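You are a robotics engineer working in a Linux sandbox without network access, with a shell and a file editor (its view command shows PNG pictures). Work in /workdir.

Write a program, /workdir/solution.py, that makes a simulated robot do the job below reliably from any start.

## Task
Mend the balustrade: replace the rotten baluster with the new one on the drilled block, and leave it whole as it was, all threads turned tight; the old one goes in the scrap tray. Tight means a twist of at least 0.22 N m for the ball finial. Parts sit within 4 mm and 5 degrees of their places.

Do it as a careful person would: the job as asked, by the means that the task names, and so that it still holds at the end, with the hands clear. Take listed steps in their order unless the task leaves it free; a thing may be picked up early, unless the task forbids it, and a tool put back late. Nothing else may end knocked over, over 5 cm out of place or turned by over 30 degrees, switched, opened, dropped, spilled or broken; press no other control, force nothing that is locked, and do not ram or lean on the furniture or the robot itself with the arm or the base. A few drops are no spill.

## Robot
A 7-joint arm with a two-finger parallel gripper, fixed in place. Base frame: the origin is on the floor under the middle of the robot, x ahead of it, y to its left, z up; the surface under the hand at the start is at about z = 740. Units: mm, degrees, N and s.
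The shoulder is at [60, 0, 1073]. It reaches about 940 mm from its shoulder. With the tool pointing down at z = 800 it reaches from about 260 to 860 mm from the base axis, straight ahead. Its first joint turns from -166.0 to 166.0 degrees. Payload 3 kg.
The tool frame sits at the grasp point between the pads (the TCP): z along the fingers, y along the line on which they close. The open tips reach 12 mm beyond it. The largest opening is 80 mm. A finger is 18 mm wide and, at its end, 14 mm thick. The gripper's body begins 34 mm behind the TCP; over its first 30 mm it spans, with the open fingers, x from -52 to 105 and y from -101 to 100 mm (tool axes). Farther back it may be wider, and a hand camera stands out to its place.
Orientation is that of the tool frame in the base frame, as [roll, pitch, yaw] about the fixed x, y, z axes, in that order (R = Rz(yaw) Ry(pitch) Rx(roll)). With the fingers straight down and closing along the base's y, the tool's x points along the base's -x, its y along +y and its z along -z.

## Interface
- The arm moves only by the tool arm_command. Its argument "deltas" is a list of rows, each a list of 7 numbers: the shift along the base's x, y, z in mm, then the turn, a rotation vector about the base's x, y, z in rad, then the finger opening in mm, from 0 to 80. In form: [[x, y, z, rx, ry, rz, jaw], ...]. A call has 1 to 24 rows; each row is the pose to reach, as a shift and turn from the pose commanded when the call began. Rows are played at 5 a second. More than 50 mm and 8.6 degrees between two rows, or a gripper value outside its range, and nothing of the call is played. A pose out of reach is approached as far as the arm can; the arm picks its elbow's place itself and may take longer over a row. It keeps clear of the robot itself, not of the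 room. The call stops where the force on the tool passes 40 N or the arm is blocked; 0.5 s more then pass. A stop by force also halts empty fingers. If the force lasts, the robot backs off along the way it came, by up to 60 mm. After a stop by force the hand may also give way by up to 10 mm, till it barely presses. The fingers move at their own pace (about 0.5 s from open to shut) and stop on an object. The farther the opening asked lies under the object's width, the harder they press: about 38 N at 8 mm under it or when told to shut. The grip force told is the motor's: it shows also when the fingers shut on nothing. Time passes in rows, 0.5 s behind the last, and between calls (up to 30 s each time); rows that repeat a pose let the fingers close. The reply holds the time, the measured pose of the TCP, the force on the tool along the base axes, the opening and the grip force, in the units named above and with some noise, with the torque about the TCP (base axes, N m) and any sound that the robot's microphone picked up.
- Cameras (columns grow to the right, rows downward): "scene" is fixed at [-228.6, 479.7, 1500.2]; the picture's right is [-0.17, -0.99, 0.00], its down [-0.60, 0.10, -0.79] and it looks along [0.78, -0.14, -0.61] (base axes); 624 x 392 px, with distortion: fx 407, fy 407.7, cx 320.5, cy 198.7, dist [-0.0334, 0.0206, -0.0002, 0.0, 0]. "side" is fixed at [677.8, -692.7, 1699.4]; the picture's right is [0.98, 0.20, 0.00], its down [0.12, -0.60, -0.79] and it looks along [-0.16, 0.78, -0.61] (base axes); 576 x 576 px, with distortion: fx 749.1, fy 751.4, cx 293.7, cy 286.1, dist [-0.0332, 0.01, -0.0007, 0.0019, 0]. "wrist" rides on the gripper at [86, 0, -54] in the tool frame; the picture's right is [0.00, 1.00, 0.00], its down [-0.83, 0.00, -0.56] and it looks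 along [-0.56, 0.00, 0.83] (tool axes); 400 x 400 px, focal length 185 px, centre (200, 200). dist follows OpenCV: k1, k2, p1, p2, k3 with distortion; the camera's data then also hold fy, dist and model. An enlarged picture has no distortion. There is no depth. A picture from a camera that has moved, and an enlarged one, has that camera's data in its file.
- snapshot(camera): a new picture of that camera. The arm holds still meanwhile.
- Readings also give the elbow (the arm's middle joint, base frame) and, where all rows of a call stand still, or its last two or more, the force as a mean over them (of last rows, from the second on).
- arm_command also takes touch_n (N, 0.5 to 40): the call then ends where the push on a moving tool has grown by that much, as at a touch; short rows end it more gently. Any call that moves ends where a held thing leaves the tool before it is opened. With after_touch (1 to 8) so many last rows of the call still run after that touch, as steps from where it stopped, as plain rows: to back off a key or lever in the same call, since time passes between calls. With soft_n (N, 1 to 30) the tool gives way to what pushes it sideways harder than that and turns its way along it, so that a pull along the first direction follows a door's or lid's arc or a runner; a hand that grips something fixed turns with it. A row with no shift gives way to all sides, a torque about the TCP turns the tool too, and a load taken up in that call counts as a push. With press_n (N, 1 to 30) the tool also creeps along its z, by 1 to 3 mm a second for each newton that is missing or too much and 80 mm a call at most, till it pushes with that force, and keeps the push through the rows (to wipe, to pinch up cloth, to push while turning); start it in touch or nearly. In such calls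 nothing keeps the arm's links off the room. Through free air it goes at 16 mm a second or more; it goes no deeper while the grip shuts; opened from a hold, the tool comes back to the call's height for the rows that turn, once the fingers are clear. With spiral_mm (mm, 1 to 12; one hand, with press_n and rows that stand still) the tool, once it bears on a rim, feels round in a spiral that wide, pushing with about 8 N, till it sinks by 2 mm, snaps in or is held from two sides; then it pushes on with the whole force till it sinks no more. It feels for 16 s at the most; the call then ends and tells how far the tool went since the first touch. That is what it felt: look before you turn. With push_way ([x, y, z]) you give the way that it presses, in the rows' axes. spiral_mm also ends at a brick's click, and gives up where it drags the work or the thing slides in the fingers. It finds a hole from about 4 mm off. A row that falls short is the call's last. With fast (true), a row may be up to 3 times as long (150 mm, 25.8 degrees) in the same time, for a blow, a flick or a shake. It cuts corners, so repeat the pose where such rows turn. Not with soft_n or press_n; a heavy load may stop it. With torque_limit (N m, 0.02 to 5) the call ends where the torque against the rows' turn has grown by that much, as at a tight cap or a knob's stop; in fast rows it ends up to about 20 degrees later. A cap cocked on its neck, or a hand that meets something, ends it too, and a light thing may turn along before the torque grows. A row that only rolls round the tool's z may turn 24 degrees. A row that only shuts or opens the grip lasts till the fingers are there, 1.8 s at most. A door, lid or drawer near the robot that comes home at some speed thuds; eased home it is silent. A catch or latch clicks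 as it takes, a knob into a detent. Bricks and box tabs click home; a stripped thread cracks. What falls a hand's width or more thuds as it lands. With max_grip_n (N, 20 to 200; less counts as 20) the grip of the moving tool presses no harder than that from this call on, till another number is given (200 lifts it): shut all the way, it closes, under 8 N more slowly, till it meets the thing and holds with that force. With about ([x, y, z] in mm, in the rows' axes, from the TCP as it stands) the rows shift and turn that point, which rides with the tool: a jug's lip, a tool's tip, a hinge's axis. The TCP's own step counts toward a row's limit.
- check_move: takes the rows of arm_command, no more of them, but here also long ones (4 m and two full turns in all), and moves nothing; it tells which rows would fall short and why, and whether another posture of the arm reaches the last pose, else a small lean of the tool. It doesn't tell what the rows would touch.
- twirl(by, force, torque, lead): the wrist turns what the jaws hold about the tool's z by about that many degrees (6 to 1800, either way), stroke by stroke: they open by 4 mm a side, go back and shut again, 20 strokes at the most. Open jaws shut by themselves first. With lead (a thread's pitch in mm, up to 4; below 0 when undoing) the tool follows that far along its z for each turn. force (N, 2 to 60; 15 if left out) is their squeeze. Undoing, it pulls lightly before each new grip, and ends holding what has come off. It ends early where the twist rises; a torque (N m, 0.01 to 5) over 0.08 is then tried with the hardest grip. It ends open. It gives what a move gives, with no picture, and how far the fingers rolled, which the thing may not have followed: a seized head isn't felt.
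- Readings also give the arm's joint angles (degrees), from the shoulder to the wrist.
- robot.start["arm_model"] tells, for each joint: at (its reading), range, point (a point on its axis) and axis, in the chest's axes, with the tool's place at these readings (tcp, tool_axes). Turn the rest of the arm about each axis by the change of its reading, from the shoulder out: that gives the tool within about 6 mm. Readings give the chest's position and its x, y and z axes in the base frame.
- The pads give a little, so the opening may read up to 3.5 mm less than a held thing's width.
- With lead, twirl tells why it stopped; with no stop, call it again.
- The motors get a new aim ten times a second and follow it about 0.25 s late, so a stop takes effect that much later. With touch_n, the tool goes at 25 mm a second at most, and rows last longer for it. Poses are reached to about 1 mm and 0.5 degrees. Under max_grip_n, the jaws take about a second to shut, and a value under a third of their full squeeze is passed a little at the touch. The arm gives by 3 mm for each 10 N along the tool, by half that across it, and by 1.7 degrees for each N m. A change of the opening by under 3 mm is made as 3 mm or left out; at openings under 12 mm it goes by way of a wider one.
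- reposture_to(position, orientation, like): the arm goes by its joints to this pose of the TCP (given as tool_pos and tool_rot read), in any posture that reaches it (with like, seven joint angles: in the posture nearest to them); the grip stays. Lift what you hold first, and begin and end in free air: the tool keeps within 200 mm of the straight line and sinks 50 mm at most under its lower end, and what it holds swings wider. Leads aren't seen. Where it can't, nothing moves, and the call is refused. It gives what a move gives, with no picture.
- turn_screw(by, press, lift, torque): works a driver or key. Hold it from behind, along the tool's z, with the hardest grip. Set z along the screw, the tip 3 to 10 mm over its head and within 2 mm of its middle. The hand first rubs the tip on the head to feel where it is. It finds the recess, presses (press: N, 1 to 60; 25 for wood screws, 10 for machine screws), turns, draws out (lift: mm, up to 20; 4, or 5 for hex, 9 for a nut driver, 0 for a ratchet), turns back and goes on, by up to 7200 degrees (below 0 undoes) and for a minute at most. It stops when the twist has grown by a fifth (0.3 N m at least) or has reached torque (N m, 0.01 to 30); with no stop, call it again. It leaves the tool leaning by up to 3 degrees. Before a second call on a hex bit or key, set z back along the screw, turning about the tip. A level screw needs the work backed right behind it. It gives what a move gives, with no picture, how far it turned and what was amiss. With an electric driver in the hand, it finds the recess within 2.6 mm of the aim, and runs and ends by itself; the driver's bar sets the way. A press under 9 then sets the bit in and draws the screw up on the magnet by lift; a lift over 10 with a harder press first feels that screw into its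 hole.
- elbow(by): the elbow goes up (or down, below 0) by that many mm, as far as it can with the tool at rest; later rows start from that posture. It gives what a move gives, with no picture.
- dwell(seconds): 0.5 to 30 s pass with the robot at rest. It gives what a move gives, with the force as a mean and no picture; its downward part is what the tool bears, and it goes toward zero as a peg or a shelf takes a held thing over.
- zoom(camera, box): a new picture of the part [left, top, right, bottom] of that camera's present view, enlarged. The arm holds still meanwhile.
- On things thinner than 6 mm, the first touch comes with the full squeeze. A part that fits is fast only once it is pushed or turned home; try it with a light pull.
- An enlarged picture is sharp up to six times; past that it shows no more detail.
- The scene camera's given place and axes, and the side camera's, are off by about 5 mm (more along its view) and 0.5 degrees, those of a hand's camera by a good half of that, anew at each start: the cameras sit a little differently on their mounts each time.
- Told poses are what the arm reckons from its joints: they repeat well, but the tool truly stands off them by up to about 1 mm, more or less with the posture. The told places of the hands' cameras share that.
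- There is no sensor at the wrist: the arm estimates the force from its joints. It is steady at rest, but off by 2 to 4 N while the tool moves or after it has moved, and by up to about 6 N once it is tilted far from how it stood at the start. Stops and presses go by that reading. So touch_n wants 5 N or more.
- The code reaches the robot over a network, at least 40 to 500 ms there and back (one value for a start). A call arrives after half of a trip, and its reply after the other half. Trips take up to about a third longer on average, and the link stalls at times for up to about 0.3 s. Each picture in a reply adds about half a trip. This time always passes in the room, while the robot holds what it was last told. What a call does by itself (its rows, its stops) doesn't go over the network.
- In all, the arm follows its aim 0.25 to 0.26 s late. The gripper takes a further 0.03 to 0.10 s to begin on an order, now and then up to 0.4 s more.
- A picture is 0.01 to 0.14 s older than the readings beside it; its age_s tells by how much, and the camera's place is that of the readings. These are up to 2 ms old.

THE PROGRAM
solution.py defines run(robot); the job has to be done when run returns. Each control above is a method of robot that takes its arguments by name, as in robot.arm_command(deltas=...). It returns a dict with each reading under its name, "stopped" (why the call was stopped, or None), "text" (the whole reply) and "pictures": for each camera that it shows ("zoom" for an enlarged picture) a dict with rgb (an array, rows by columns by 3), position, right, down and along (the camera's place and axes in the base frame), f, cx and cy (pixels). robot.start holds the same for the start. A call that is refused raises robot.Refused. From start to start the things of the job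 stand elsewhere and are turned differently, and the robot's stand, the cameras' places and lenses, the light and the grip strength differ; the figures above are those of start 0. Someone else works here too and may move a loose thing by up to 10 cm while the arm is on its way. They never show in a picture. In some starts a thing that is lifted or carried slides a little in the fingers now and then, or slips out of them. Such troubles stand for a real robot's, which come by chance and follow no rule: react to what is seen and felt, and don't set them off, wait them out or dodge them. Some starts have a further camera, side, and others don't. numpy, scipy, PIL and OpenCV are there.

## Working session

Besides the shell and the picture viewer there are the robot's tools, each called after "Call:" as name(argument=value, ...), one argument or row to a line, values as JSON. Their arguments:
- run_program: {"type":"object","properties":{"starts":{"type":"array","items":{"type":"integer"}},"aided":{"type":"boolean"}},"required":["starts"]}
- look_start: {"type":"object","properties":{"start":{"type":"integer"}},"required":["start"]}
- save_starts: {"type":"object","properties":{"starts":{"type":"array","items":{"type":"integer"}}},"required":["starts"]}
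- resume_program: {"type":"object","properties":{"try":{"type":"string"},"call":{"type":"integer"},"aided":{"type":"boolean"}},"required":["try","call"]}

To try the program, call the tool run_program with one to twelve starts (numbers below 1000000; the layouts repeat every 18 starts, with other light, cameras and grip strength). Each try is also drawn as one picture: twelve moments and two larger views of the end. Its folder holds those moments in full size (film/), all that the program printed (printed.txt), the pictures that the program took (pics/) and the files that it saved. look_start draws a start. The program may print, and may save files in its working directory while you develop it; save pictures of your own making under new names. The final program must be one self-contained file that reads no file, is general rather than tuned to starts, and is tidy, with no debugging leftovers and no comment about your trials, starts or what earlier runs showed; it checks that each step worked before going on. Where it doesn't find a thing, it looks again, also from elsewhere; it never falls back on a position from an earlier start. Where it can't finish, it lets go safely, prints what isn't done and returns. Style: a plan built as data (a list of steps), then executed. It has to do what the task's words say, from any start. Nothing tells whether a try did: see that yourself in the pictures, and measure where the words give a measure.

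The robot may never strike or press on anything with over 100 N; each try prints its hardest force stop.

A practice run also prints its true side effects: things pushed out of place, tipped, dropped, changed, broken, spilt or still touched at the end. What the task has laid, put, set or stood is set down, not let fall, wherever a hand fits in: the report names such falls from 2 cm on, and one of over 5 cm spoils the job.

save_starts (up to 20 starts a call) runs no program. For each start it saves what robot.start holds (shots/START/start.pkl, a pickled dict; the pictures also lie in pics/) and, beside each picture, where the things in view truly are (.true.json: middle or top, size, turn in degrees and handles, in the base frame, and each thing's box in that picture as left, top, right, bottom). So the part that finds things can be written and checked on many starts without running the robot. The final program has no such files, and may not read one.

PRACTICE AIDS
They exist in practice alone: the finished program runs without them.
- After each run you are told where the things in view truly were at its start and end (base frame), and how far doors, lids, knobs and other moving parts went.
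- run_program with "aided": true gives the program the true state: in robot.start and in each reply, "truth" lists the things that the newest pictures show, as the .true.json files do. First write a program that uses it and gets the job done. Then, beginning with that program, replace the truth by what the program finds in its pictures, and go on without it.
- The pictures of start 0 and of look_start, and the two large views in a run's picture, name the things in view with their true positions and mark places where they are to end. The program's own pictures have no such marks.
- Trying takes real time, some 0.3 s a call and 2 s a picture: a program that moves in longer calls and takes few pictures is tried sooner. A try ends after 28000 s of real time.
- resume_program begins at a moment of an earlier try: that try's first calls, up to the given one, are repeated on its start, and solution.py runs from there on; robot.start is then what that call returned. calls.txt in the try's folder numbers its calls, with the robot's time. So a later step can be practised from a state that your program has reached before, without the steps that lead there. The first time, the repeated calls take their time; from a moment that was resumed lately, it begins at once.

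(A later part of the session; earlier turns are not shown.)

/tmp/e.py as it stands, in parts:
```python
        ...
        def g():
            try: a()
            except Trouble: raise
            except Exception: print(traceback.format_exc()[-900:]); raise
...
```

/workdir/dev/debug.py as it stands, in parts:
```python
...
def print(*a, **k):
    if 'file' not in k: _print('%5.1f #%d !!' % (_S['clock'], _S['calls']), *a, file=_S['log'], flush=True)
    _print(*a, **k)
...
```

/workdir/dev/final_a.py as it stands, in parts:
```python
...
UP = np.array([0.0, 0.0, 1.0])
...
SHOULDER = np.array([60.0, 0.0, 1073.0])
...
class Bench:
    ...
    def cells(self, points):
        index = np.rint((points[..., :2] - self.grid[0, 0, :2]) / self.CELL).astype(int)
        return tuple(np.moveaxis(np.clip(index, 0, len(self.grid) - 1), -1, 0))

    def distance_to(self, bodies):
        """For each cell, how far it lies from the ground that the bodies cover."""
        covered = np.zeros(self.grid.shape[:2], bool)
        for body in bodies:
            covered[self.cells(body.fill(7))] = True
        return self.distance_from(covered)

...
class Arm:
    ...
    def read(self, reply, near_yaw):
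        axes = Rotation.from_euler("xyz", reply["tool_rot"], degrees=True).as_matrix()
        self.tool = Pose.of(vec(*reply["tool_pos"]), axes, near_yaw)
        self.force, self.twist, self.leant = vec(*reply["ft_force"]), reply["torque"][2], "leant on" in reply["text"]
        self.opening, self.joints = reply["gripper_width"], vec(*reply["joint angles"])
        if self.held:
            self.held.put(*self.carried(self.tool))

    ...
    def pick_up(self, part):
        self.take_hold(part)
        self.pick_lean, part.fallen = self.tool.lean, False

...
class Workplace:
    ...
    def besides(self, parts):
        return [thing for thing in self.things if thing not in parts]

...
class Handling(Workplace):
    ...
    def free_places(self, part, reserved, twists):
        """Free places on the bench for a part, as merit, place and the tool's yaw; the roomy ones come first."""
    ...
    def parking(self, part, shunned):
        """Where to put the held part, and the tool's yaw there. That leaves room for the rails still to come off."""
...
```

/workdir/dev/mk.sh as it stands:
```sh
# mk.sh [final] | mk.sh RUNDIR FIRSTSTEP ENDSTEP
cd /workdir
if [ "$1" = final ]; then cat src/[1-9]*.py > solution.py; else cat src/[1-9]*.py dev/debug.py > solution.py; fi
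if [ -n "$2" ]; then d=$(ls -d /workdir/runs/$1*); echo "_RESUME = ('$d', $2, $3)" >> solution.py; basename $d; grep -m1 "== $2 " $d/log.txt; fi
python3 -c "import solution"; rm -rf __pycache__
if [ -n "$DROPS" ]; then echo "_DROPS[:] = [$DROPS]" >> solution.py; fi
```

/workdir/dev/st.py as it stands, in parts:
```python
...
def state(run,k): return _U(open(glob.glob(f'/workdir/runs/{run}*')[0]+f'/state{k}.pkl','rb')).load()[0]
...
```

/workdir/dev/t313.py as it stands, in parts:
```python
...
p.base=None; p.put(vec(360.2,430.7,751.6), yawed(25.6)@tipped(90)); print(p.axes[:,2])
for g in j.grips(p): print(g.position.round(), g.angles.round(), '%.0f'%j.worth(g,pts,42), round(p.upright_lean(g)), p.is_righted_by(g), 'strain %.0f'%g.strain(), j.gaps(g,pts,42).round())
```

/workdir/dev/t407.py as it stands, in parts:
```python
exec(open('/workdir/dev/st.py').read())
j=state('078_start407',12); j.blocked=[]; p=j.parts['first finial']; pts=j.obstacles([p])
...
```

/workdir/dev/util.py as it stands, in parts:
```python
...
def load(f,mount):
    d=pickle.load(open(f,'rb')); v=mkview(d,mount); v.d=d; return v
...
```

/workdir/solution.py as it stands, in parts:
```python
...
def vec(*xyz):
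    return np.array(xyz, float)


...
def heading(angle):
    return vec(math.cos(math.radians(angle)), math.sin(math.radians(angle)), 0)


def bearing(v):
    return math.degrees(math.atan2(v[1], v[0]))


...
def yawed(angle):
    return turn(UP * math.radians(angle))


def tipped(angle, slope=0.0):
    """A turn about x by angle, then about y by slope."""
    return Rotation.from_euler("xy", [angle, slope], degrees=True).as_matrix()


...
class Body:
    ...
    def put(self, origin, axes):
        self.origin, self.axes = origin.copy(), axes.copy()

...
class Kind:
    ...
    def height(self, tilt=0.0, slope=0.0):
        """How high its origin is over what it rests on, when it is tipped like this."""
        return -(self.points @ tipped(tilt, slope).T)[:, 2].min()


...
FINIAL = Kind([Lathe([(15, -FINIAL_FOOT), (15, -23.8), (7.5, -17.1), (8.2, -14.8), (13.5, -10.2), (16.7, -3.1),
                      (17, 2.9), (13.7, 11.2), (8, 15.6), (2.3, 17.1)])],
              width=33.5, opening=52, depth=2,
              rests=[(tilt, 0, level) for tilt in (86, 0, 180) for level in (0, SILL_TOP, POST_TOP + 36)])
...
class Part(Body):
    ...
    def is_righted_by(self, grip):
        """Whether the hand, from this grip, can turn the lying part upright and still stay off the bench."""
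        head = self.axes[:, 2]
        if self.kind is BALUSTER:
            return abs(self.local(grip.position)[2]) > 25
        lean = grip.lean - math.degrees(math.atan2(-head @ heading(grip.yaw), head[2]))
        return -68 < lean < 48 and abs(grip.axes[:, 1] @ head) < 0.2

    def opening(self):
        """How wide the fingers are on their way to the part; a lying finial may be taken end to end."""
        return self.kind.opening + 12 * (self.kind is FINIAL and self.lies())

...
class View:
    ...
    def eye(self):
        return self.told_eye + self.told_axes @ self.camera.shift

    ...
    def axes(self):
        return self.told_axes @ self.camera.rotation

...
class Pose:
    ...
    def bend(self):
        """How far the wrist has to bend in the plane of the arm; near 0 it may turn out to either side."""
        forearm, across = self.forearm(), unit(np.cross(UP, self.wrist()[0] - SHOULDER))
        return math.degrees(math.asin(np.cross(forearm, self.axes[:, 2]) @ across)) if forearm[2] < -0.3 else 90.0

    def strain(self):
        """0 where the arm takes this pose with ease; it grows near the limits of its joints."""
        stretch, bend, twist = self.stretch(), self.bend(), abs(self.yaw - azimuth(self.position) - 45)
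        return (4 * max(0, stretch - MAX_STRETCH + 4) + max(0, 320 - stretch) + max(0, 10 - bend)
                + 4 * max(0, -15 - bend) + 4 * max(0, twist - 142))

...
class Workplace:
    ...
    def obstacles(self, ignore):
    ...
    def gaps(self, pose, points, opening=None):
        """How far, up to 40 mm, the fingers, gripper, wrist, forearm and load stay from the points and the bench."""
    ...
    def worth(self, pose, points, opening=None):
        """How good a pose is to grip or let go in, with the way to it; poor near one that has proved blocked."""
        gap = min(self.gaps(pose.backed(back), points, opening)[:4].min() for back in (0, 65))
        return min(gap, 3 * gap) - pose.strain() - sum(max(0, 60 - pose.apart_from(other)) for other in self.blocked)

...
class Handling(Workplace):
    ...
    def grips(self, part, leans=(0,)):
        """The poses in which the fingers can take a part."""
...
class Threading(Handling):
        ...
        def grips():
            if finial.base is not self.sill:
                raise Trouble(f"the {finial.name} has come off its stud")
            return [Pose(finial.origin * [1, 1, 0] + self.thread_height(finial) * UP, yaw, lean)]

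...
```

View /workdir/runs/083_start508/film.png

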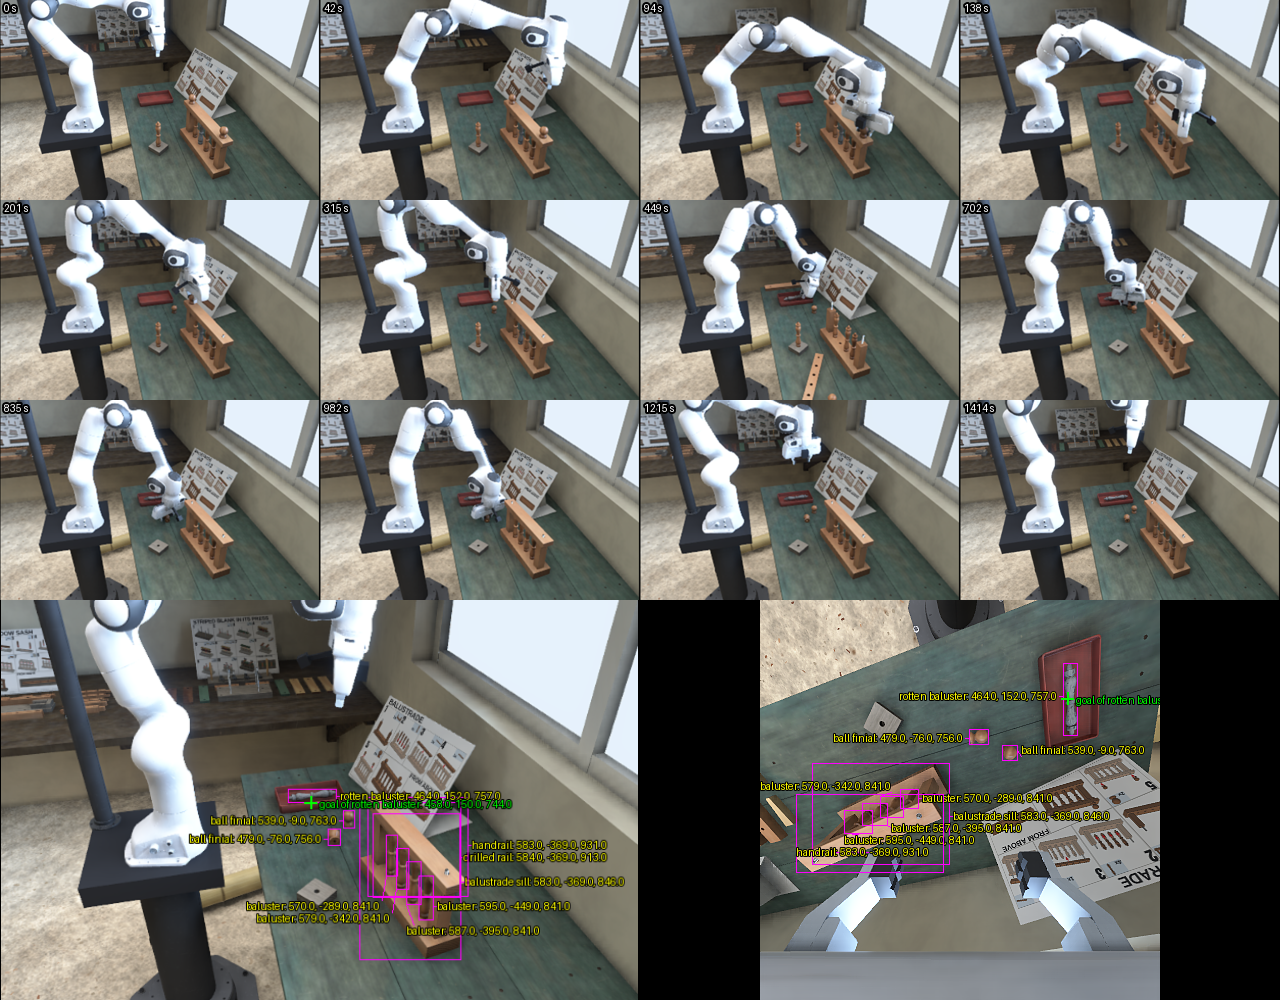

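```bash
cd /workdir; sh dev/mk.sh; cat dev/lg.sh; sed -n 1,200p dev/debug.py
```

```text
# lg.sh RUN [from-step] : compact log
d=$(ls -d /workdir/runs/$1*|head -1); awk -v k="== ${2:-}" 'index($0,k){f=1} f' $d/log.txt | grep -v 'search<' | grep -v 'stroke<' | grep -v 'rate<' | sed -E 's/ Tz [-0-9.]+//; s/ +/ /g; s/\[ /[/g' | cut -c1-${W:-170}


# ======== development logging (not part of the solution)
import pickle, inspect, traceback, os
np.set_printoptions(precision=1, suppress=True, linewidth=200)
_S = dict(clock=0, n=0, calls=0, rec=[], truth=None, log=None, job=None, k=0)
def _log(*a):
    print('%5.1f #%d' % (_S['clock'], _S['calls']), *a, file=_S['log'], flush=True)
def _swivel(r):
    axes = Rotation.from_euler('xyz', r['tool_rot'], degrees=True).as_matrix()
    span = unit(Pose.of(vec(*r['tool_pos']), axes).wrist()[0] - SHOULDER); e = vec(*r['elbow']) - SHOULDER
    side = unit(np.cross(UP, span)); return math.degrees(math.atan2(e @ side, e @ np.cross(span, side)))
class _Robot:
    def __init__(s, r): s.r, s.start, s.Refused = r, r.start, r.Refused
    def __getattr__(s, name):
        def call(**kw):
            r = getattr(s.r, name)(**kw); _S['calls'] += 1
            _S['clock'] = r.get('clock', _S['clock']); _S['truth'] = r.get('truth', _S['truth'])
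            if name == 'check_move' and 'short' in r['text']: _log('   check', r['text'][-110:])
            if 'limit at 40' in (r.get('stopped') or ''): _log('   FORCE', r['stopped'])
            if name == 'reposture_to': _log('   reposture', r['joint angles'], r['stopped'])
            if name == 'arm_command':
                who = [f.function for f in inspect.stack()[3:9] if f.function not in ('_f', 'follow')]
                ex = [l for l in r['text'].split('\n') if l.startswith(('sound', 'heard', 'out of reach')) or 'leant' in l]
                _log('  ', '<'.join(who[:3]), len(kw['deltas']), {k: v for k, v in kw.items() if k != 'deltas'} or '', vec(*r['tool_pos']), 'F', vec(*r['ft_force']), 'Tz', r['torque'][2], 'w', r['gripper_width'], (r['stopped'] or '')[:90], r.get('sound', ''), *ex, 'J', ' '.join('%d' % a for a in r['joint angles']), 'sw %d' % _swivel(r))
            return r
        return call
_view = Eyes.view
def _v(self, name, pic):
    v = _view(self, name, pic); t = self.arm.tool; v.n = _S['n']; _S['n'] += 1
    _S['rec'].append(dict(pic={**pic, 'position': v.told_eye}, p=t.position, R=t.axes, w=self.arm.opening, camera=name, truth=_S['truth'])); return v
Eyes.view = _v
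_fit = fit
_fits = []
def fit(views, bodies, others, spread, *a, **k):
    before = bodies[0].pose(); who = [f.function for f in inspect.stack()[1:4]]
    cam = views[0].camera
    entry = dict(views=[v.n for v in views], bodies=[(b.name, *b.pose()) for b in bodies], others=[(b.name, *b.pose()) for b in others if b not in bodies], spread=spread, axes=a, cam=(cam.shift, cam.rotation, cam.bench_colour), who=who, guides=[float(s.origin[0]) if hasattr(s,'origin') else float(s.centre[0]) for s in bodies[0].solids] if bodies[0].name == 'guides' else None)
    r = _fit(views, bodies, others, spread, *a, **k); b = bodies[0]
    if who[0] in ('fit_held', 'search', 'find_rest'): return r
    return _note(views, bodies, entry, who, before, r)
_held = fit_held
def fit_held(view, part, others, tool):
    axes = tool.axes
    cam = view.camera; before = part.pose(); who = ['check_hold'] + [f.function for f in inspect.stack()[2:4]]
    entry = dict(views=[view.n], bodies=[(part.name, *before)], others=[(b.name, *b.pose()) for b in others if b is not part], spread=(3,.5,3,.3,3,.3), axes=(axes,), cam=(cam.shift, cam.rotation, cam.bench_colour), who=who, guides=None)
    return _note([view], [part], entry, who, before, _held(view, part, others, tool))
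def _note(views, bodies, entry, who, before, r):
    b = bodies[0]
    entry.update(after=[b.pose() for b in bodies], share=r); _fits.append(entry)
    tr = ''
    if _S['truth']:
        ts = [t for t in _S['truth'] if t.get('centre') and (b.name.split()[-1] in t['name'])]
        if ts:
            t = min(ts, key=lambda t: np.linalg.norm(vec(*t['centre']) - b.origin)); tr = 'true %s %s %s' % (t['centre'], t['yaw'], t.get('tilt'))
    _log('fit%d' % (len(_fits) - 1), '<'.join(who[:2]), 'v%d' % views[-1].n, b.name, len(bodies), '%.2f' % r, b.origin, 'yaw %.1f tilt %.1f' % (b.yaw(), b.tilt()), 'd', b.origin - before[0], tr)
    return r
_KINDS = {k: v for k, v in globals().items() if isinstance(v, Kind)}
class _P(pickle.Pickler):
    def persistent_id(s, o):
        if isinstance(o, _Robot): return 'robot'
        if isinstance(o, View): return 'view'
        if isinstance(o, type) and o.__name__ in globals() and globals()[o.__name__] is o and o.__module__ == Kind.__module__: return 'g:' + o.__name__
        for k, v in _KINDS.items():
            if o is v: return 'g:' + k
            if o is v.solids: return 's:' + k
class _U(pickle.Unpickler):
    def persistent_load(s, i): return _S['robot'] if i == 'robot' else None if i == 'view' else _Job if i == 'g:Job' else globals()[i[2:]] if i[0] == 'g' else globals()[i[2:]].solids
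_Job = Job
def _wrap(k, title, step):
    def f(job, *a):
        _S['job'] = job; _S['k'] = k; _log('==', k, title)
        if k > 1 and not os.path.exists('state%d.pkl' % k):
            globals()['Job'] = _Job
            with open('state%d.pkl' % k, 'wb') as o: _P(o).dump((job, _S['calls']))
        return step(job, *a)
    return f
PLAN = [(t, _wrap(k, t, s), *a) for k, (t, s, *a) in enumerate(PLAN)]
_RESUME = None
_DROPS = []
_LOST = None
_TABLE = None
_lift = Handling.lift
def _l(self, part):
    key = (part.name, part.base is self.sill)
    if _DROPS and _DROPS[0] == 'timed':
        rng = _S.setdefault('rng', np.random.default_rng(int(1000 * abs(sum(_S['robot'].start['joint angles']))) + int(_S['robot'].start['pictures']['wrist']['rgb'].sum()))); done = _S.setdefault('done', set())
        key = (part.name, _S['k'] > 7); _S['fuse'] = None
        if key not in done and rng.uniform() < _DROPS[1].get(part.name.split()[-1] + ('_back' if key[1] else ''), _DROPS[1].get(part.name.split()[-1], 0)): _S['fuse'] = int(1 + rng.exponential(8))
        done.add(key)
    _lift(self, part)
    for d in list(_DROPS):
        if isinstance(d, tuple) and d[0] == part.name:
            _DROPS.remove(d); a = self.arm
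            a.move(Pose(a.aim.position + vec(*d[1]), a.aim.yaw, a.aim.lean + d[2], a.aim.roll))
            a.held = None; a.lost = part; a.set_jaw(min(80, part.kind.width + 25)); raise Trouble('dropped ' + part.name)
Handling.lift = _l
_follow = Arm.follow
def _f(self, poses):
    if self.held and _S.get('fuse'):
        if _S['fuse'] <= len(poses):
            _follow(self, poses[:_S['fuse']]); _S['fuse'] = None; part = self.lost = self.held; self.held = None; part.fallen = True
            self.set_jaw(min(80, part.kind.width + 25)); raise Trouble('dropped %s at %s' % (part.name, self.tool.position.round()))
        _S['fuse'] -= len(poses)
    return _follow(self, poses)
Arm.follow = _f
_choose = Workplace.choose
def _c(self, options):
    r = _choose(self, options); _log('   choose', inspect.stack()[1].function, '%.0f' % r[0], r[1][0].angles); return r
Workplace.choose = _c
_attempt = attempt
def attempt(title, *actions):
    def guard(a):
        def g():
            try: a()
            except Trouble: raise
            except Exception: print(traceback.format_exc()[-900:]); raise
        return g
    return _attempt(title, *map(guard, actions))
_run = run
_print = print
def print(*a, **k):
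    if 'file' not in k: _print('%5.1f #%d !!' % (_S['clock'], _S['calls']), *a, file=_S['log'], flush=True)
    _print(*a, **k)
def run(robot):
    _S['log'] = open('log.txt', 'w')
    try:
        _S['robot'] = r = _Robot(robot)
        global _RESUME, _LOST
        if _TABLE: _RESUME, _LOST = _TABLE[min(_TABLE, key=lambda t: abs(t - robot.start['clock']))]
        if _RESUME:
            job, _S['calls'] = _U(open('%s/state%d.pkl' % _RESUME[:2], 'rb')).load()
            job.views = []; job.blocked = []; job.eyes.offsets = getattr(job.eyes, 'offsets', []); job.eyes.first = [job.eyes.snapshot('scene')]; job.arm.pick_lean = 0; job.arm.joints = vec(*robot.start['joint angles'])
            if not getattr(job, 'first_stand', None): job.first_stand = _U(open('%s/state2.pkl' % _RESUME[0], 'rb')).load()[0].sill
            if _LOST:
                a = job.arm; a.read(robot.start, azimuth(vec(*robot.start['tool_pos'])) + 45); a.aim = a.tool; a.jaw = 80; job.parts[_LOST].base = None; job.parts[_LOST].fallen = True; a.move(a.aim.backed(45)); job.find_anew(job.parts[_LOST])
            globals()['Job'] = lambda robot: job
            PLAN[:] = PLAN[_RESUME[1]:_RESUME[2]]
        _run(r)
    except Exception: print(traceback.format_exc()[-900:])
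    finally: pickle.dump(_S['rec'], open('rec.pkl', 'wb')); pickle.dump(_fits, open('fits.pkl', 'wb')); _S['log'].close()
```

Call:
run_program(
  starts=[508],
)

```text
start 508: the program ran to its end; ended at 1096 s after 631 calls; force stops 0; side effects: none; picture: runs/084_start508/film.png
truly, at the start (base frame, mm): balustrade sill middle [582.0, -368.0, 846.0], turned -81.0 degrees; baluster middle [570.0, -288.0, 841.0], turned -81.0 degrees; baluster middle [380.0, -298.0, 829.0], turned -53.0 degrees; baluster middle [586.0, -395.0, 841.0], turned -81.0 degrees; baluster middle [594.0, -448.0, 841.0], turned -81.0 degrees; drilled rail middle [582.0, -368.0, 913.0], turned -81.0 degrees; handrail middle [582.0, -368.0, 931.0], turned -81.0 degrees; ball finial middle [562.0, -235.0, 965.0], turned -81.0 degrees; ball finial middle [602.0, -502.0, 965.0], turned -81.0 degrees; rotten baluster middle [578.0, -342.0, 841.0], turned -81.0 degrees; scrap tray top [458.0, 150.0, 744.0], turned -90.0 degrees; scrap tray middle [458.0, 150.0, 755.0], turned -90.0 degrees
truly, at the end (base frame, mm): balustrade sill middle [581.0, -368.0, 846.0], turned -82.0 degrees; baluster middle [569.0, -288.0, 841.0], turned -82.0 degrees; baluster middle [577.0, -342.0, 841.0], turned 58.0 degrees; baluster middle [585.0, -395.0, 841.0], turned -82.0 degrees; baluster middle [592.0, -448.0, 841.0], turned -82.0 degrees; drilled rail middle [581.0, -368.0, 913.0], turned -82.0 degrees; handrail middle [581.0, -368.0, 931.0], turned -82.0 degrees; ball finial middle [561.0, -235.0, 965.0], turned 158.0 degrees; ball finial middle [600.0, -502.0, 965.0], turned 33.0 degrees; rotten baluster middle [455.0, 148.0, 757.0], turned 90.0 degrees; scrap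 tray top [457.0, 150.0, 744.0], turned -90.0 degrees; drilled block middle [380.0, -298.0, 752.0], turned -53.0 degrees
The second finial is tight; it held 0.42 N m.
The first finial is tight; it held 0.41 N m.
The balustrade is mended.
```

```bash
cd /workdir; python3 - <<'E'
import glob, json, numpy as np, cv2
d='runs/083_start508/'
fs=sorted(glob.glob(d+'pics/*.png'))
names=[f.split('/')[-1] for f in fs]
print([n[:3] for n in names[-75:]])
print(open(fs[-1].replace('.png','.json')).read()[:600])
L=[l.split() for l in open(d+'calls.txt')]
print(' '.join('%s:%s:%s'%(l[0],l[1],l[3][:4]) for l in L if 690<float(l[1])<960))
E
```

```text
['455', '457', '459', '463', '467', '476', '478', '480', '482', '485', '488', '495', '498', '505', '515', '517', '519', '521', '523', '527', '530', '537', '544', '546', '548', '550', '552', '557', '560', '566', '573', '575', '577', '580', '582', '586', '589', '595', '602', '604', '607', '609', '611', '615', '618', '624', '631', '633', '636', '638', '640', '644', '647', '653', '660', '662', '664', '667', '669', '673', '676', '682', '689', '691', '693', '695', '697', '702', '705', '711', '718', '720', '722', '724', '726']
{"position": [560.0, -206.6, 1134.8], "right": [-0.8608, -0.509, 0.0009], "down": [-0.456, 0.7719, 0.443], "along": [-0.2262, 0.3809, -0.8966], "f": 741.0, "cx": 184.0, "cy": 264.0, "age_s": 0.045}
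352:692.4:arm_ 353:692.5:zoom 354:695.4:chec 355:698.6:arm_ 356:698.6:zoom 357:699.7:arm_ 358:702.4:arm_ 359:702.5:zoom 360:703.3:arm_ 361:706.3:arm_ 362:707.9:arm_ 363:723.3:chec 364:727.4:arm_ 365:727.4:zoom 366:728.8:arm_ 367:732.3:arm_ 368:733.3:arm_ 369:734.6:arm_ 370:739.7:arm_ 371:739.7:snap 372:742.9:arm_ 373:743.0:snap 374:749.1:arm_ 375:749.2:zoom 376:752.4:arm_ 377:752.4:zoom 378:755.6:arm_ 379:755.7:zoom 380:758.6:chec 381:758.8:chec 382:761.1:arm_ 383:762.9:repo 384:768.0:arm_ 385:768.0:zoom 386:769.0:arm_ 387:771.8:arm_ 388:771.9:zoom 389:772.7:arm_ 390:775.6:arm_ 391:777.2:arm_ 392:791.7:chec 393:792.8:arm_ 394:792.9:zoom 395:794.2:arm_ 396:797.8:arm_ 397:798.7:arm_ 398:800.1:arm_ 399:805.8:arm_ 400:808.0:arm_ 401:808.0:snap 402:811.0:arm_ 403:811.1:snap 404:817.0:arm_ 405:817.1:zoom 406:820.3:arm_ 407:820.3:zoom 408:823.6:arm_ 409:823.7:zoom 410:826.5:chec 411:826.7:chec 412:831.3:arm_ 413:831.4:zoom 414:832.4:arm_ 415:835.2:arm_ 416:835.2:zoom 417:836.0:arm_ 418:839.2:arm_ 419:840.8:arm_ 420:855.4:chec 421:856.8:arm_ 422:857.8:arm_ 423:859.1:arm_ 424:863.9:arm_ 425:864.0:snap 426:867.0:arm_ 427:867.0:snap 428:873.6:arm_ 429:873.7:zoom 430:876.9:arm_ 431:876.9:zoom 432:880.1:arm_ 433:880.2:zoom 434:883.8:chec 435:889.0:arm_ 436:889.1:zoom 437:890.1:arm_ 438:891.1:arm_ 439:891.8:arm_ 440:893.0:chec 441:898.5:arm_ 442:901.9:arm_ 443:902.0:zoom 444:903.0:arm_ 445:905.8:arm_ 446:905.8:zoom 447:906.6:arm_ 448:909.6:arm_ 449:911.2:arm_ 450:925.2:chec 451:930.3:arm_ 452:930.3:zoom 453:931.6:arm_ 454:934.8:arm_ 455:935.7:arm_ 456:937.1:arm_ 457:941.1:arm_ 458:943.2:repo 459:944.4:repo 460:949.8:arm_ 461:950.5:arm_ 462:950.6:snap 463:953.6:arm_ 464:953.7:snap 465:959.7:arm_ 466:959.8:zoom
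```

```bash
cd /workdir; python3 - <<'E'
import glob, json, numpy as np, cv2
d='runs/083_start508/'
fs=sorted(glob.glob(d+'pics/*.png'))
L=[l.split() for l in open(d+'calls.txt')]
P=[l for l in L if l[3] in('zoom','snapshot')]
print(len(P),len(fs))
fs=fs[len(fs)-len(P):]
sel=[(p,f) for p,f in zip(P,fs) if 692<float(p[1])<1085]
ims=[]
for p,f in sel[:48]:
    im=cv2.resize(cv2.imread(f),(200,200),interpolation=cv2.INTER_AREA); j=json.load(open(f.replace('.png','.json')))
    cv2.putText(im,'#%s %s'%(p[0],f.split('/')[-1][:3]),(2,14),0,0.5,(0,255,255),1); ims.append(im)
    print(p[0],f.split('/')[-1][:3],j['position'],j['along'])
while len(ims)%8: ims.append(ims[0]*0)
cv2.imwrite('dev/m.png',np.vstack([np.hstack(ims[i:i+8]) for i in range(0,len(ims),8)]))
E
```

```text
158 161
353 400 [632.7, -62.1, 1134.3] [-0.318, 0.3092, -0.8962]
356 403 [484.5, -29.8, 880.7] [0.2332, 0.5089, -0.8287]
359 407 [483.8, -30.2, 817.5] [0.2318, 0.5094, -0.8288]
365 413 [425.0, -137.4, 872.3] [0.3546, 0.4295, -0.8306]
371 420 [361.3, 67.8, 1224.7] [0.2878, -0.3353, -0.8971]
373 422 [340.6, -190.3, 1225.1] [0.3339, 0.2878, -0.8976]
375 424 [453.4, 81.6, 1135.0] [0.0749, -0.4318, -0.8989]
377 426 [334.1, -126.0, 1135.2] [0.4146, 0.1518, -0.8973]
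379 428 [559.4, -206.8, 1134.8] [-0.2189, 0.3799, -0.8988]
385 434 [519.4, -174.9, 859.0] [-0.2534, 0.675, -0.6929]
388 437 [514.0, -163.2, 797.7] [-0.2536, 0.6746, -0.6933]
394 444 [513.9, -162.7, 853.0] [-0.2542, 0.6746, -0.693]
401 451 [360.7, 67.6, 1225.2] [0.2871, -0.3339, -0.8978]
403 453 [340.5, -189.5, 1224.5] [0.338, 0.2841, -0.8972]
405 455 [451.5, 82.7, 1134.6] [0.0773, -0.4356, -0.8968]
407 457 [332.8, -125.7, 1135.6] [0.4116, 0.1543, -0.8982]
409 459 [558.0, -206.1, 1135.0] [-0.221, 0.3799, -0.8983]
413 463 [525.6, -170.5, 859.9] [-0.2982, 0.6536, -0.6957]
416 467 [519.6, -159.6, 798.2] [-0.2988, 0.653, -0.696]
425 476 [360.6, 69.0, 1224.5] [0.2903, -0.3406, -0.8943]
427 478 [341.7, -190.0, 1224.8] [0.3332, 0.2922, -0.8965]
429 480 [451.6, 156.4, 1135.2] [0.1684, -0.408, -0.8973]
431 482 [376.5, -70.4, 1135.1] [0.374, 0.2328, -0.8977]
433 485 [613.8, -105.1, 1134.9] [-0.2964, 0.3291, -0.8965]
436 488 [496.8, -118.3, 834.6] [0.0823, 0.8438, -0.5302]
443 495 [472.4, 89.7, 880.6] [0.2351, -0.5145, -0.8247]
446 498 [473.2, 89.2, 817.0] [0.2351, -0.5145, -0.8247]
452 505 [509.7, -152.6, 871.1] [-0.1977, 0.5308, -0.824]
462 515 [360.5, 67.4, 1225.0] [0.2872, -0.336, -0.8969]
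464 517 [340.2, -190.8, 1224.8] [0.3338, 0.2915, -0.8964]
466 519 [451.3, 81.5, 1134.3] [0.0816, -0.4376, -0.8955]
468 521 [332.5, -126.9, 1134.8] [0.4144, 0.1596, -0.896]
470 523 [558.8, -205.8, 1134.9] [-0.2254, 0.3786, -0.8977]
474 527 [518.9, -174.3, 860.6] [-0.2539, 0.6755, -0.6923]
477 530 [512.9, -162.8, 797.9] [-0.2496, 0.6773, -0.6921]
483 537 [513.2, -162.2, 852.1] [-0.2506, 0.6774, -0.6915]
490 544 [360.6, 67.5, 1225.4] [0.2902, -0.3342, -0.8967]
492 546 [341.8, -190.3, 1224.6] [0.3307, 0.2933, -0.897]
494 548 [451.5, 82.4, 1134.3] [0.0852, -0.4356, -0.8961]
496 550 [334.2, -126.3, 1135.5] [0.4108, 0.1562, -0.8983]
498 552 [560.2, -205.0, 1135.5] [-0.2263, 0.3758, -0.8987]
502 557 [521.6, -173.1, 860.1] [-0.2687, 0.6676, -0.6943]
505 560 [516.5, -161.0, 797.6] [-0.2689, 0.6669, -0.6949]
511 566 [515.0, -162.2, 852.2] [-0.2548, 0.6715, -0.6959]
518 573 [362.1, 67.6, 1225.2] [0.287, -0.3372, -0.8966]
520 575 [341.4, -189.6, 1224.6] [0.3363, 0.2843, -0.8978]
```

View /workdir/dev/m.png

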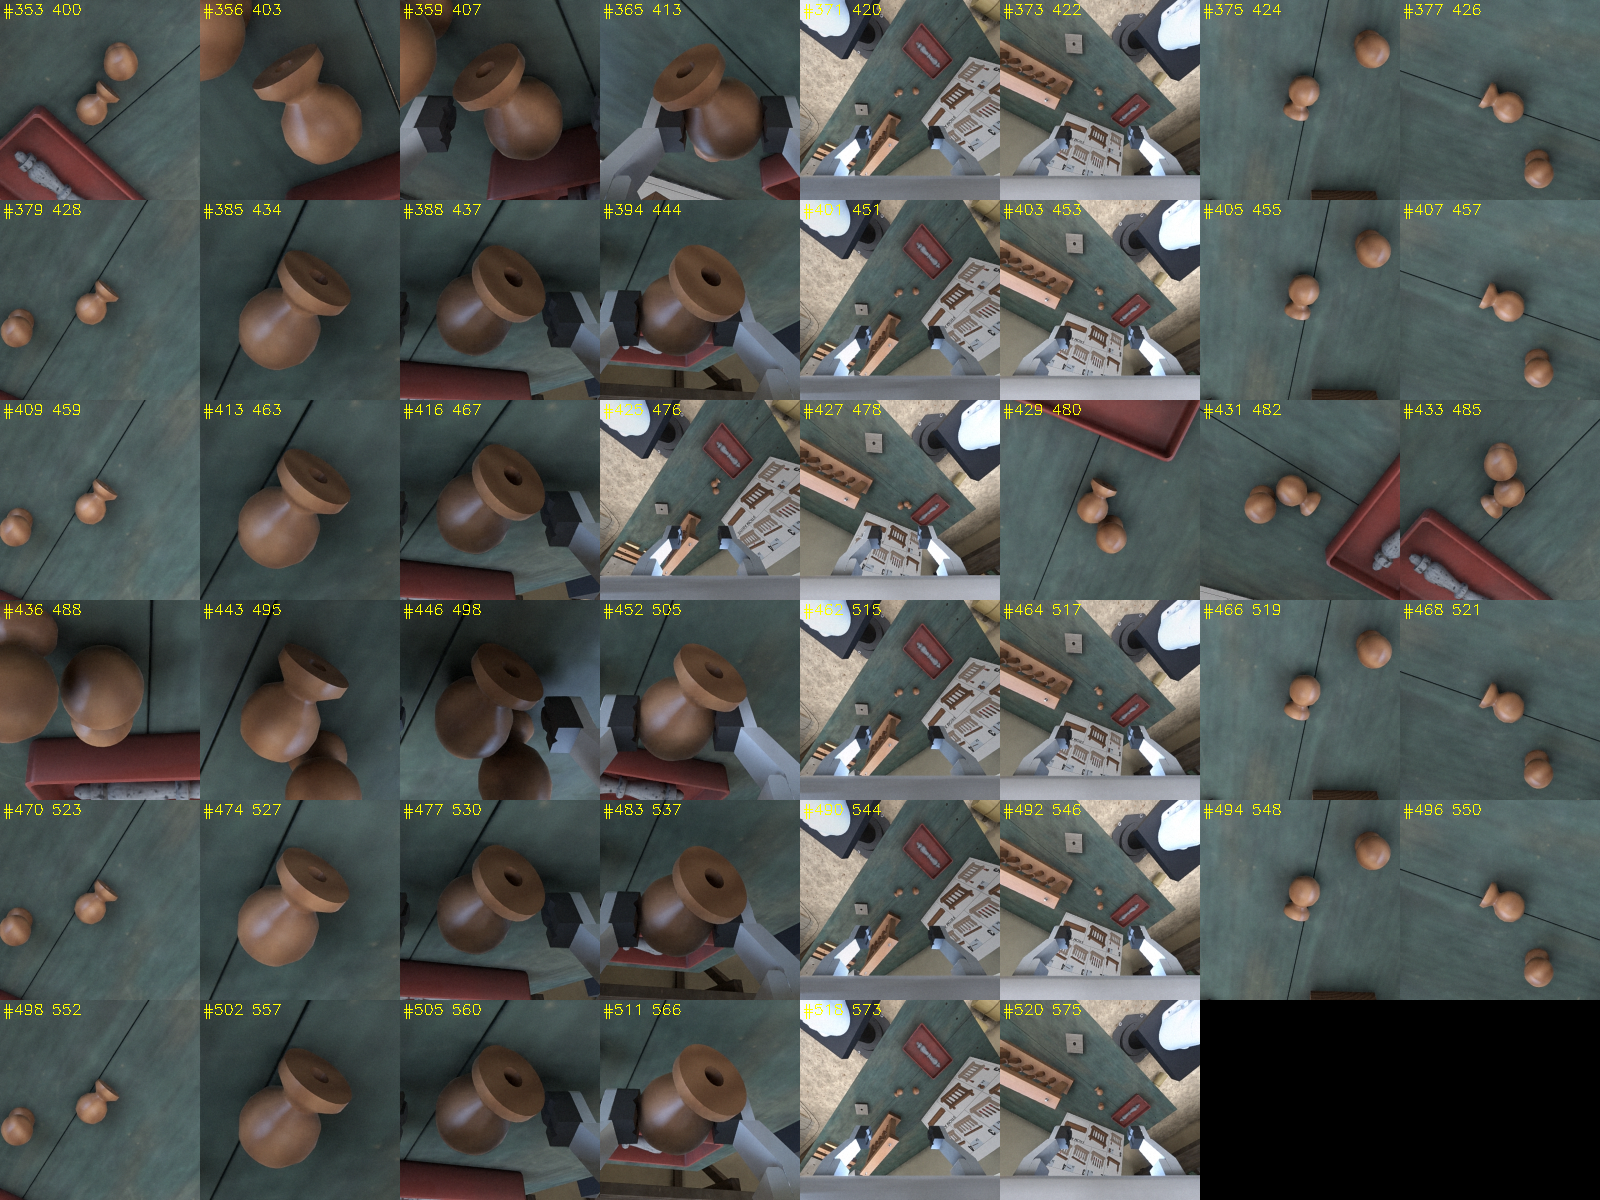

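```bash
cd /workdir; cat dev/st.py; python3 - <<'E'
import sys; sys.path.insert(0,'dev'); sys.path.insert(0,'.')
from st import *
import solution as S, numpy as np, json
job=state('084_start508',11)
job=job[0] if isinstance(job,tuple) else job
f=job.parts['second finial']; g=job.parts['first finial']
print(f.origin,g.origin)
g.put(S.vec(539,-9,768.6),np.eye(3))
job.blocked=[]
for hd in range(60,121,15):
    head=S.heading(hd)
    f.put(S.vec(479,-70,740+S.FINIAL.height(86)),S.yawed(hd+90)@S.tipped(86))
    print('head',S.bearing(f.axes[:,2]))
    pts=job.obstacles([f]); job.arm.jaw=f.opening()
    rows=[(job.worth(p,pts)+38*f.is_righted_by(p),p) for p in job.grips(f)]
    rows.sort(key=lambda r:-r[0])
    for m,p in rows[:5]+[r for r in rows[5:] if f.is_righted_by(r[1])]: print('  %.0f'%m,p.angles,f.is_righted_by(p),job.gaps(p,pts),'strain %.0f'%p.strain(), 'bend %.0f'%p.bend())
E
```

```text
exec(open('/workdir/dev/util.py').read())
class _U(pickle.Unpickler):
    def persistent_load(s, i): return None if i in('robot','view') else globals()[i[2:]] if i[0]=='g' else globals()[i[2:]].solids
    def find_class(s,m,n): return globals()[n] if n in globals() and m.split('.')[0] not in ('numpy','builtins','scipy') else super().find_class(m,n)
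def state(run,k): return _U(open(glob.glob(f'/workdir/runs/{run}*')[0]+f'/state{k}.pkl','rb')).load()[0]
def detail(j,pose,pts,op=None):
    return ' '.join('%s:%s'%(b.name[:4],[int(min(99,s.distance(b.local(pts)).min())) for s in b.solids]) for b in j.moving_bodies(pose,op or j.arm.jaw))
[520.5  49.3 768.4] [540.1  -9.5 768.4]
head 60.00000000000001
  13 [90. 12.  0.] False [39.  18.  21.5 12.5] strain 0 bend 13
  4 [ 60. -22.   0.] False [40.   4.  24.7 26.8] strain 0 bend 23
  4 [ 30. -22.   0.] False [40.   3.7 30.5 40. ] strain 0 bend 36
  2 [150.  12.   0.] False [18.   7.1  1.9 39.1] strain 0 bend 27
  -5 [-90.   0.   0.] False [35.6 23.6  5.6 -1.6] strain 1 bend 9
  -11 [ 60. -44.   0.] True [ 34.  -16.4  21.4  40. ] strain 0 bend 37
  -65 [-120.   24.    0.] True [ 40.  -16.   27.   29.8] strain 55 bend 25
head 74.99999999999999
  31 [-105.   24.    0.] True [35.9 -2.4  7.8  9.9] strain 0 bend 16
  14 [105.  12.   0.] False [27.9 20.9 25.7 22.2] strain 0 bend 18
  10 [75. 24.  0.] False [40.  16.4 22.  12.1] strain 1 bend 9
  6 [ 45. -22.   0.] False [40.   6.1 40.  40. ] strain 0 bend 30
  4 [-105.  -22.    0.] False [40.  16.4 20.6 10. ] strain 1 bend 9
  -22 [ 75. -44.   0.] True [ 24.  -20.   11.3  30.7] strain 0 bend 24
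head 90.0
  14 [120.  12.   0.] False [19.1 16.7 15.3 30.3] strain 0 bend 22
  13 [90. 12.  0.] False [39.  18.  21.5 12.5] strain 0 bend 13
  4 [ 60. -22.   0.] False [40.   4.  24.7 26.8] strain 0 bend 23
  3 [-90.  24.   0.] True [ 23.4   3.7 -10.7 -10.2] strain 3 bend 7
  -1 [-0.  0.  0.] False [35.9 12.7  7.2 -0.2] strain 1 bend 9
  -34 [ 90. -44.   0.] True [ 10.9 -24.1 -23.9  -1.4] strain 0 bend 10
head 105.00000000000001
  14 [105.  12.   0.] False [27.9 20.9 25.7 22.2] strain 0 bend 18
  10 [75. 24.  0.] False [40.  16.4 22.  12.1] strain 1 bend 9
  6 [135.  12.   0.] False [15.6 12.1  6.3 36.3] strain 0 bend 25
  4 [-105.  -22.    0.] False [40.  16.4 20.6 10. ] strain 1 bend 9
  1 [-105.   12.    0.] False [40.   4.3  5.5  1.4] strain 0 bend 12
  -78 [-75.  24.   0.] True [ 14.6  -4.3 -32.2 -28.7] strain 13 bend -3
  -147 [105. -44.   0.] True [  4.9 -13.8 -54.6 -32.2] strain 16 bend -6
head 120.00000000000001
  14 [120.  12.   0.] False [19.1 16.7 15.3 30.3] strain 0 bend 22
  13 [90. 12.  0.] False [39.  18.  21.5 12.5] strain 0 bend 13
  4 [ 30. -22.   0.] False [40.   3.5 25.3 40. ] strain 0 bend 36
  2 [30.  0.  0.] False [40.  26.   9.6  2. ] strain 0 bend 10
  -2 [150.  12.   0.] False [12.6  7.5 -0.8 40. ] strain 0 bend 27
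  -157 [-60.  24.   0.] True [ 12.    0.4 -51.2 -44.2] strain 23 bend -13
  -207 [120. -44.   0.] True [ 11.  -16.  -57.4 -54.8] strain 73 bend -23
```

```bash
cd /workdir; cat > dev/t508.py <<'E'
exec(open('/workdir/dev/st.py').read())
import time
job=state('084_start508',11); arm=job.arm
f=job.parts['second finial']; g=job.parts['first finial']
g.put(vec(539,-9,768.6),np.eye(3)); job.blocked=[]
f.put(vec(479,-70,740+FINIAL.height(86)),yawed(180)@tipped(86))
grip=min(job.grips(f),key=lambda p:np.abs(p.angles-[60,-22,0]).sum())
arm.tool=arm.aim=grip; arm.pick_up(f); arm.jaw=24
pts=job.obstacles([])
b=job.bench
room=np.minimum(b.room,b.distance_to(job.besides([f])))
rows=[]
t=time.time()
pl=b.grid[::3,::3][room[::3,::3]>30]; pl=pl[np.abs(np.linalg.norm((pl-SHOULDER)[:,:2],axis=1)-560)<230]
print(len(pl))
for p in pl:
    for hd in range(0,360,30):
        there=copy.copy(f); there.put(p+FINIAL.height(86)*UP,yawed(hd+90)@tipped(86))
        r=[(job.worth(q,pts,64),q) for q in job.grips(there) if there.is_righted_by(q)]
        w,q=max(r,key=lambda x:x[0]); rows.append((w,p,hd,q.angles,room[b.cells(p)],b.inland[b.cells(p)]))
rows.sort(key=lambda r:-r[0])
for r in rows[:25]: print(*[np.round(x) for x in r])
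print(time.time()-t)
fp=job.free_places(f,[],range(-90,181,30)); print(len({tuple(o[1]) for o in fp}), np.min([o[1] for o in fp],0), np.max([o[1] for o in fp],0), fp[0][0], fp[-1][0])
job.choose=lambda o:(print([(round(x[0]),x[2],round(x[3])) for x in sorted(o,key=lambda x:-x[0])[:6]]),max(o,key=lambda x:x[0]))[1]
job.parking(f,[])
im=np.dstack([np.clip(b.height,0,255),np.clip(room*3,0,255),np.clip(b.inland,0,255)]).astype(np.uint8)[::-1,::-1]
cv2.imwrite('dev/m.png',cv2.resize(im,None,fx=4,fy=4,interpolation=cv2.INTER_NEAREST))
E
python3 dev/t508.py
```

```text
261
39.0 [ 300. -580.  740.] 30 [-150.   24.    0.] 40.0 40.0
39.0 [ 300. -550.  740.] 30 [-150.   24.    0.] 40.0 40.0
39.0 [ 300. -520.  740.] 30 [-150.   24.    0.] 40.0 40.0
39.0 [ 300. -490.  740.] 30 [-150.   24.    0.] 40.0 45.0
39.0 [300. 320. 740.] 60 [240.  24.   0.] 40.0 41.0
39.0 [ 330. -550.  740.] 210 [30. 24.  0.] 70.0 70.0
39.0 [ 330. -490.  740.] 240 [60. 24.  0.] 70.0 73.0
39.0 [ 360. -550.  740.] 210 [30. 24.  0.] 100.0 100.0
39.0 [ 390. -490.  740.] 210 [30. 24.  0.] 130.0 132.0
39.0 [ 450. -550.  740.] 210 [30. 24.  0.] 112.0 190.0
39.0 [ 300. -610.  740.] 60 [-120.   24.    0.] 40.0 40.0
39.0 [ 300. -580.  740.] 180 [-0. 24.  0.] 40.0 40.0
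39.0 [ 300. -580.  740.] 240 [60. 24.  0.] 40.0 40.0
39.0 [ 300. -550.  740.] 180 [-0. 24.  0.] 40.0 40.0
39.0 [ 300. -550.  740.] 210 [30. 24.  0.] 40.0 40.0
39.0 [ 300. -550.  740.] 240 [60. 24.  0.] 40.0 40.0
39.0 [ 300. -520.  740.] 180 [-0. 24.  0.] 40.0 40.0
39.0 [ 300. -520.  740.] 210 [30. 24.  0.] 40.0 40.0
39.0 [ 300. -520.  740.] 240 [60. 24.  0.] 40.0 40.0
39.0 [ 300. -520.  740.] 270 [90. 24.  0.] 40.0 40.0
39.0 [ 300. -520.  740.] 300 [120.  24.   0.] 40.0 40.0
39.0 [ 300. -490.  740.] 210 [30. 24.  0.] 40.0 45.0
39.0 [ 300. -490.  740.] 240 [60. 24.  0.] 40.0 45.0
39.0 [ 300. -490.  740.] 270 [90. 24.  0.] 40.0 45.0
39.0 [ 300. -490.  740.] 300 [120.  24.   0.] 40.0 45.0
76.44912600517273
78 [ 440.   -350.    739.76] [760.    50.   739.76] 141.6390181877363 135.1859597215964
[(138, array([480.  , -70.  , 739.76]), 51), (100, array([480.  ,  30.  , 739.76]), -26), (94, array([460.  , -50.  , 739.76]), -97), (68, array([440.  , -50.  , 739.76]), -37), (66, array([520.  , -90.  , 739.76]), 79), (65, array([460.  , -30.  , 739.76]), -64)]
```

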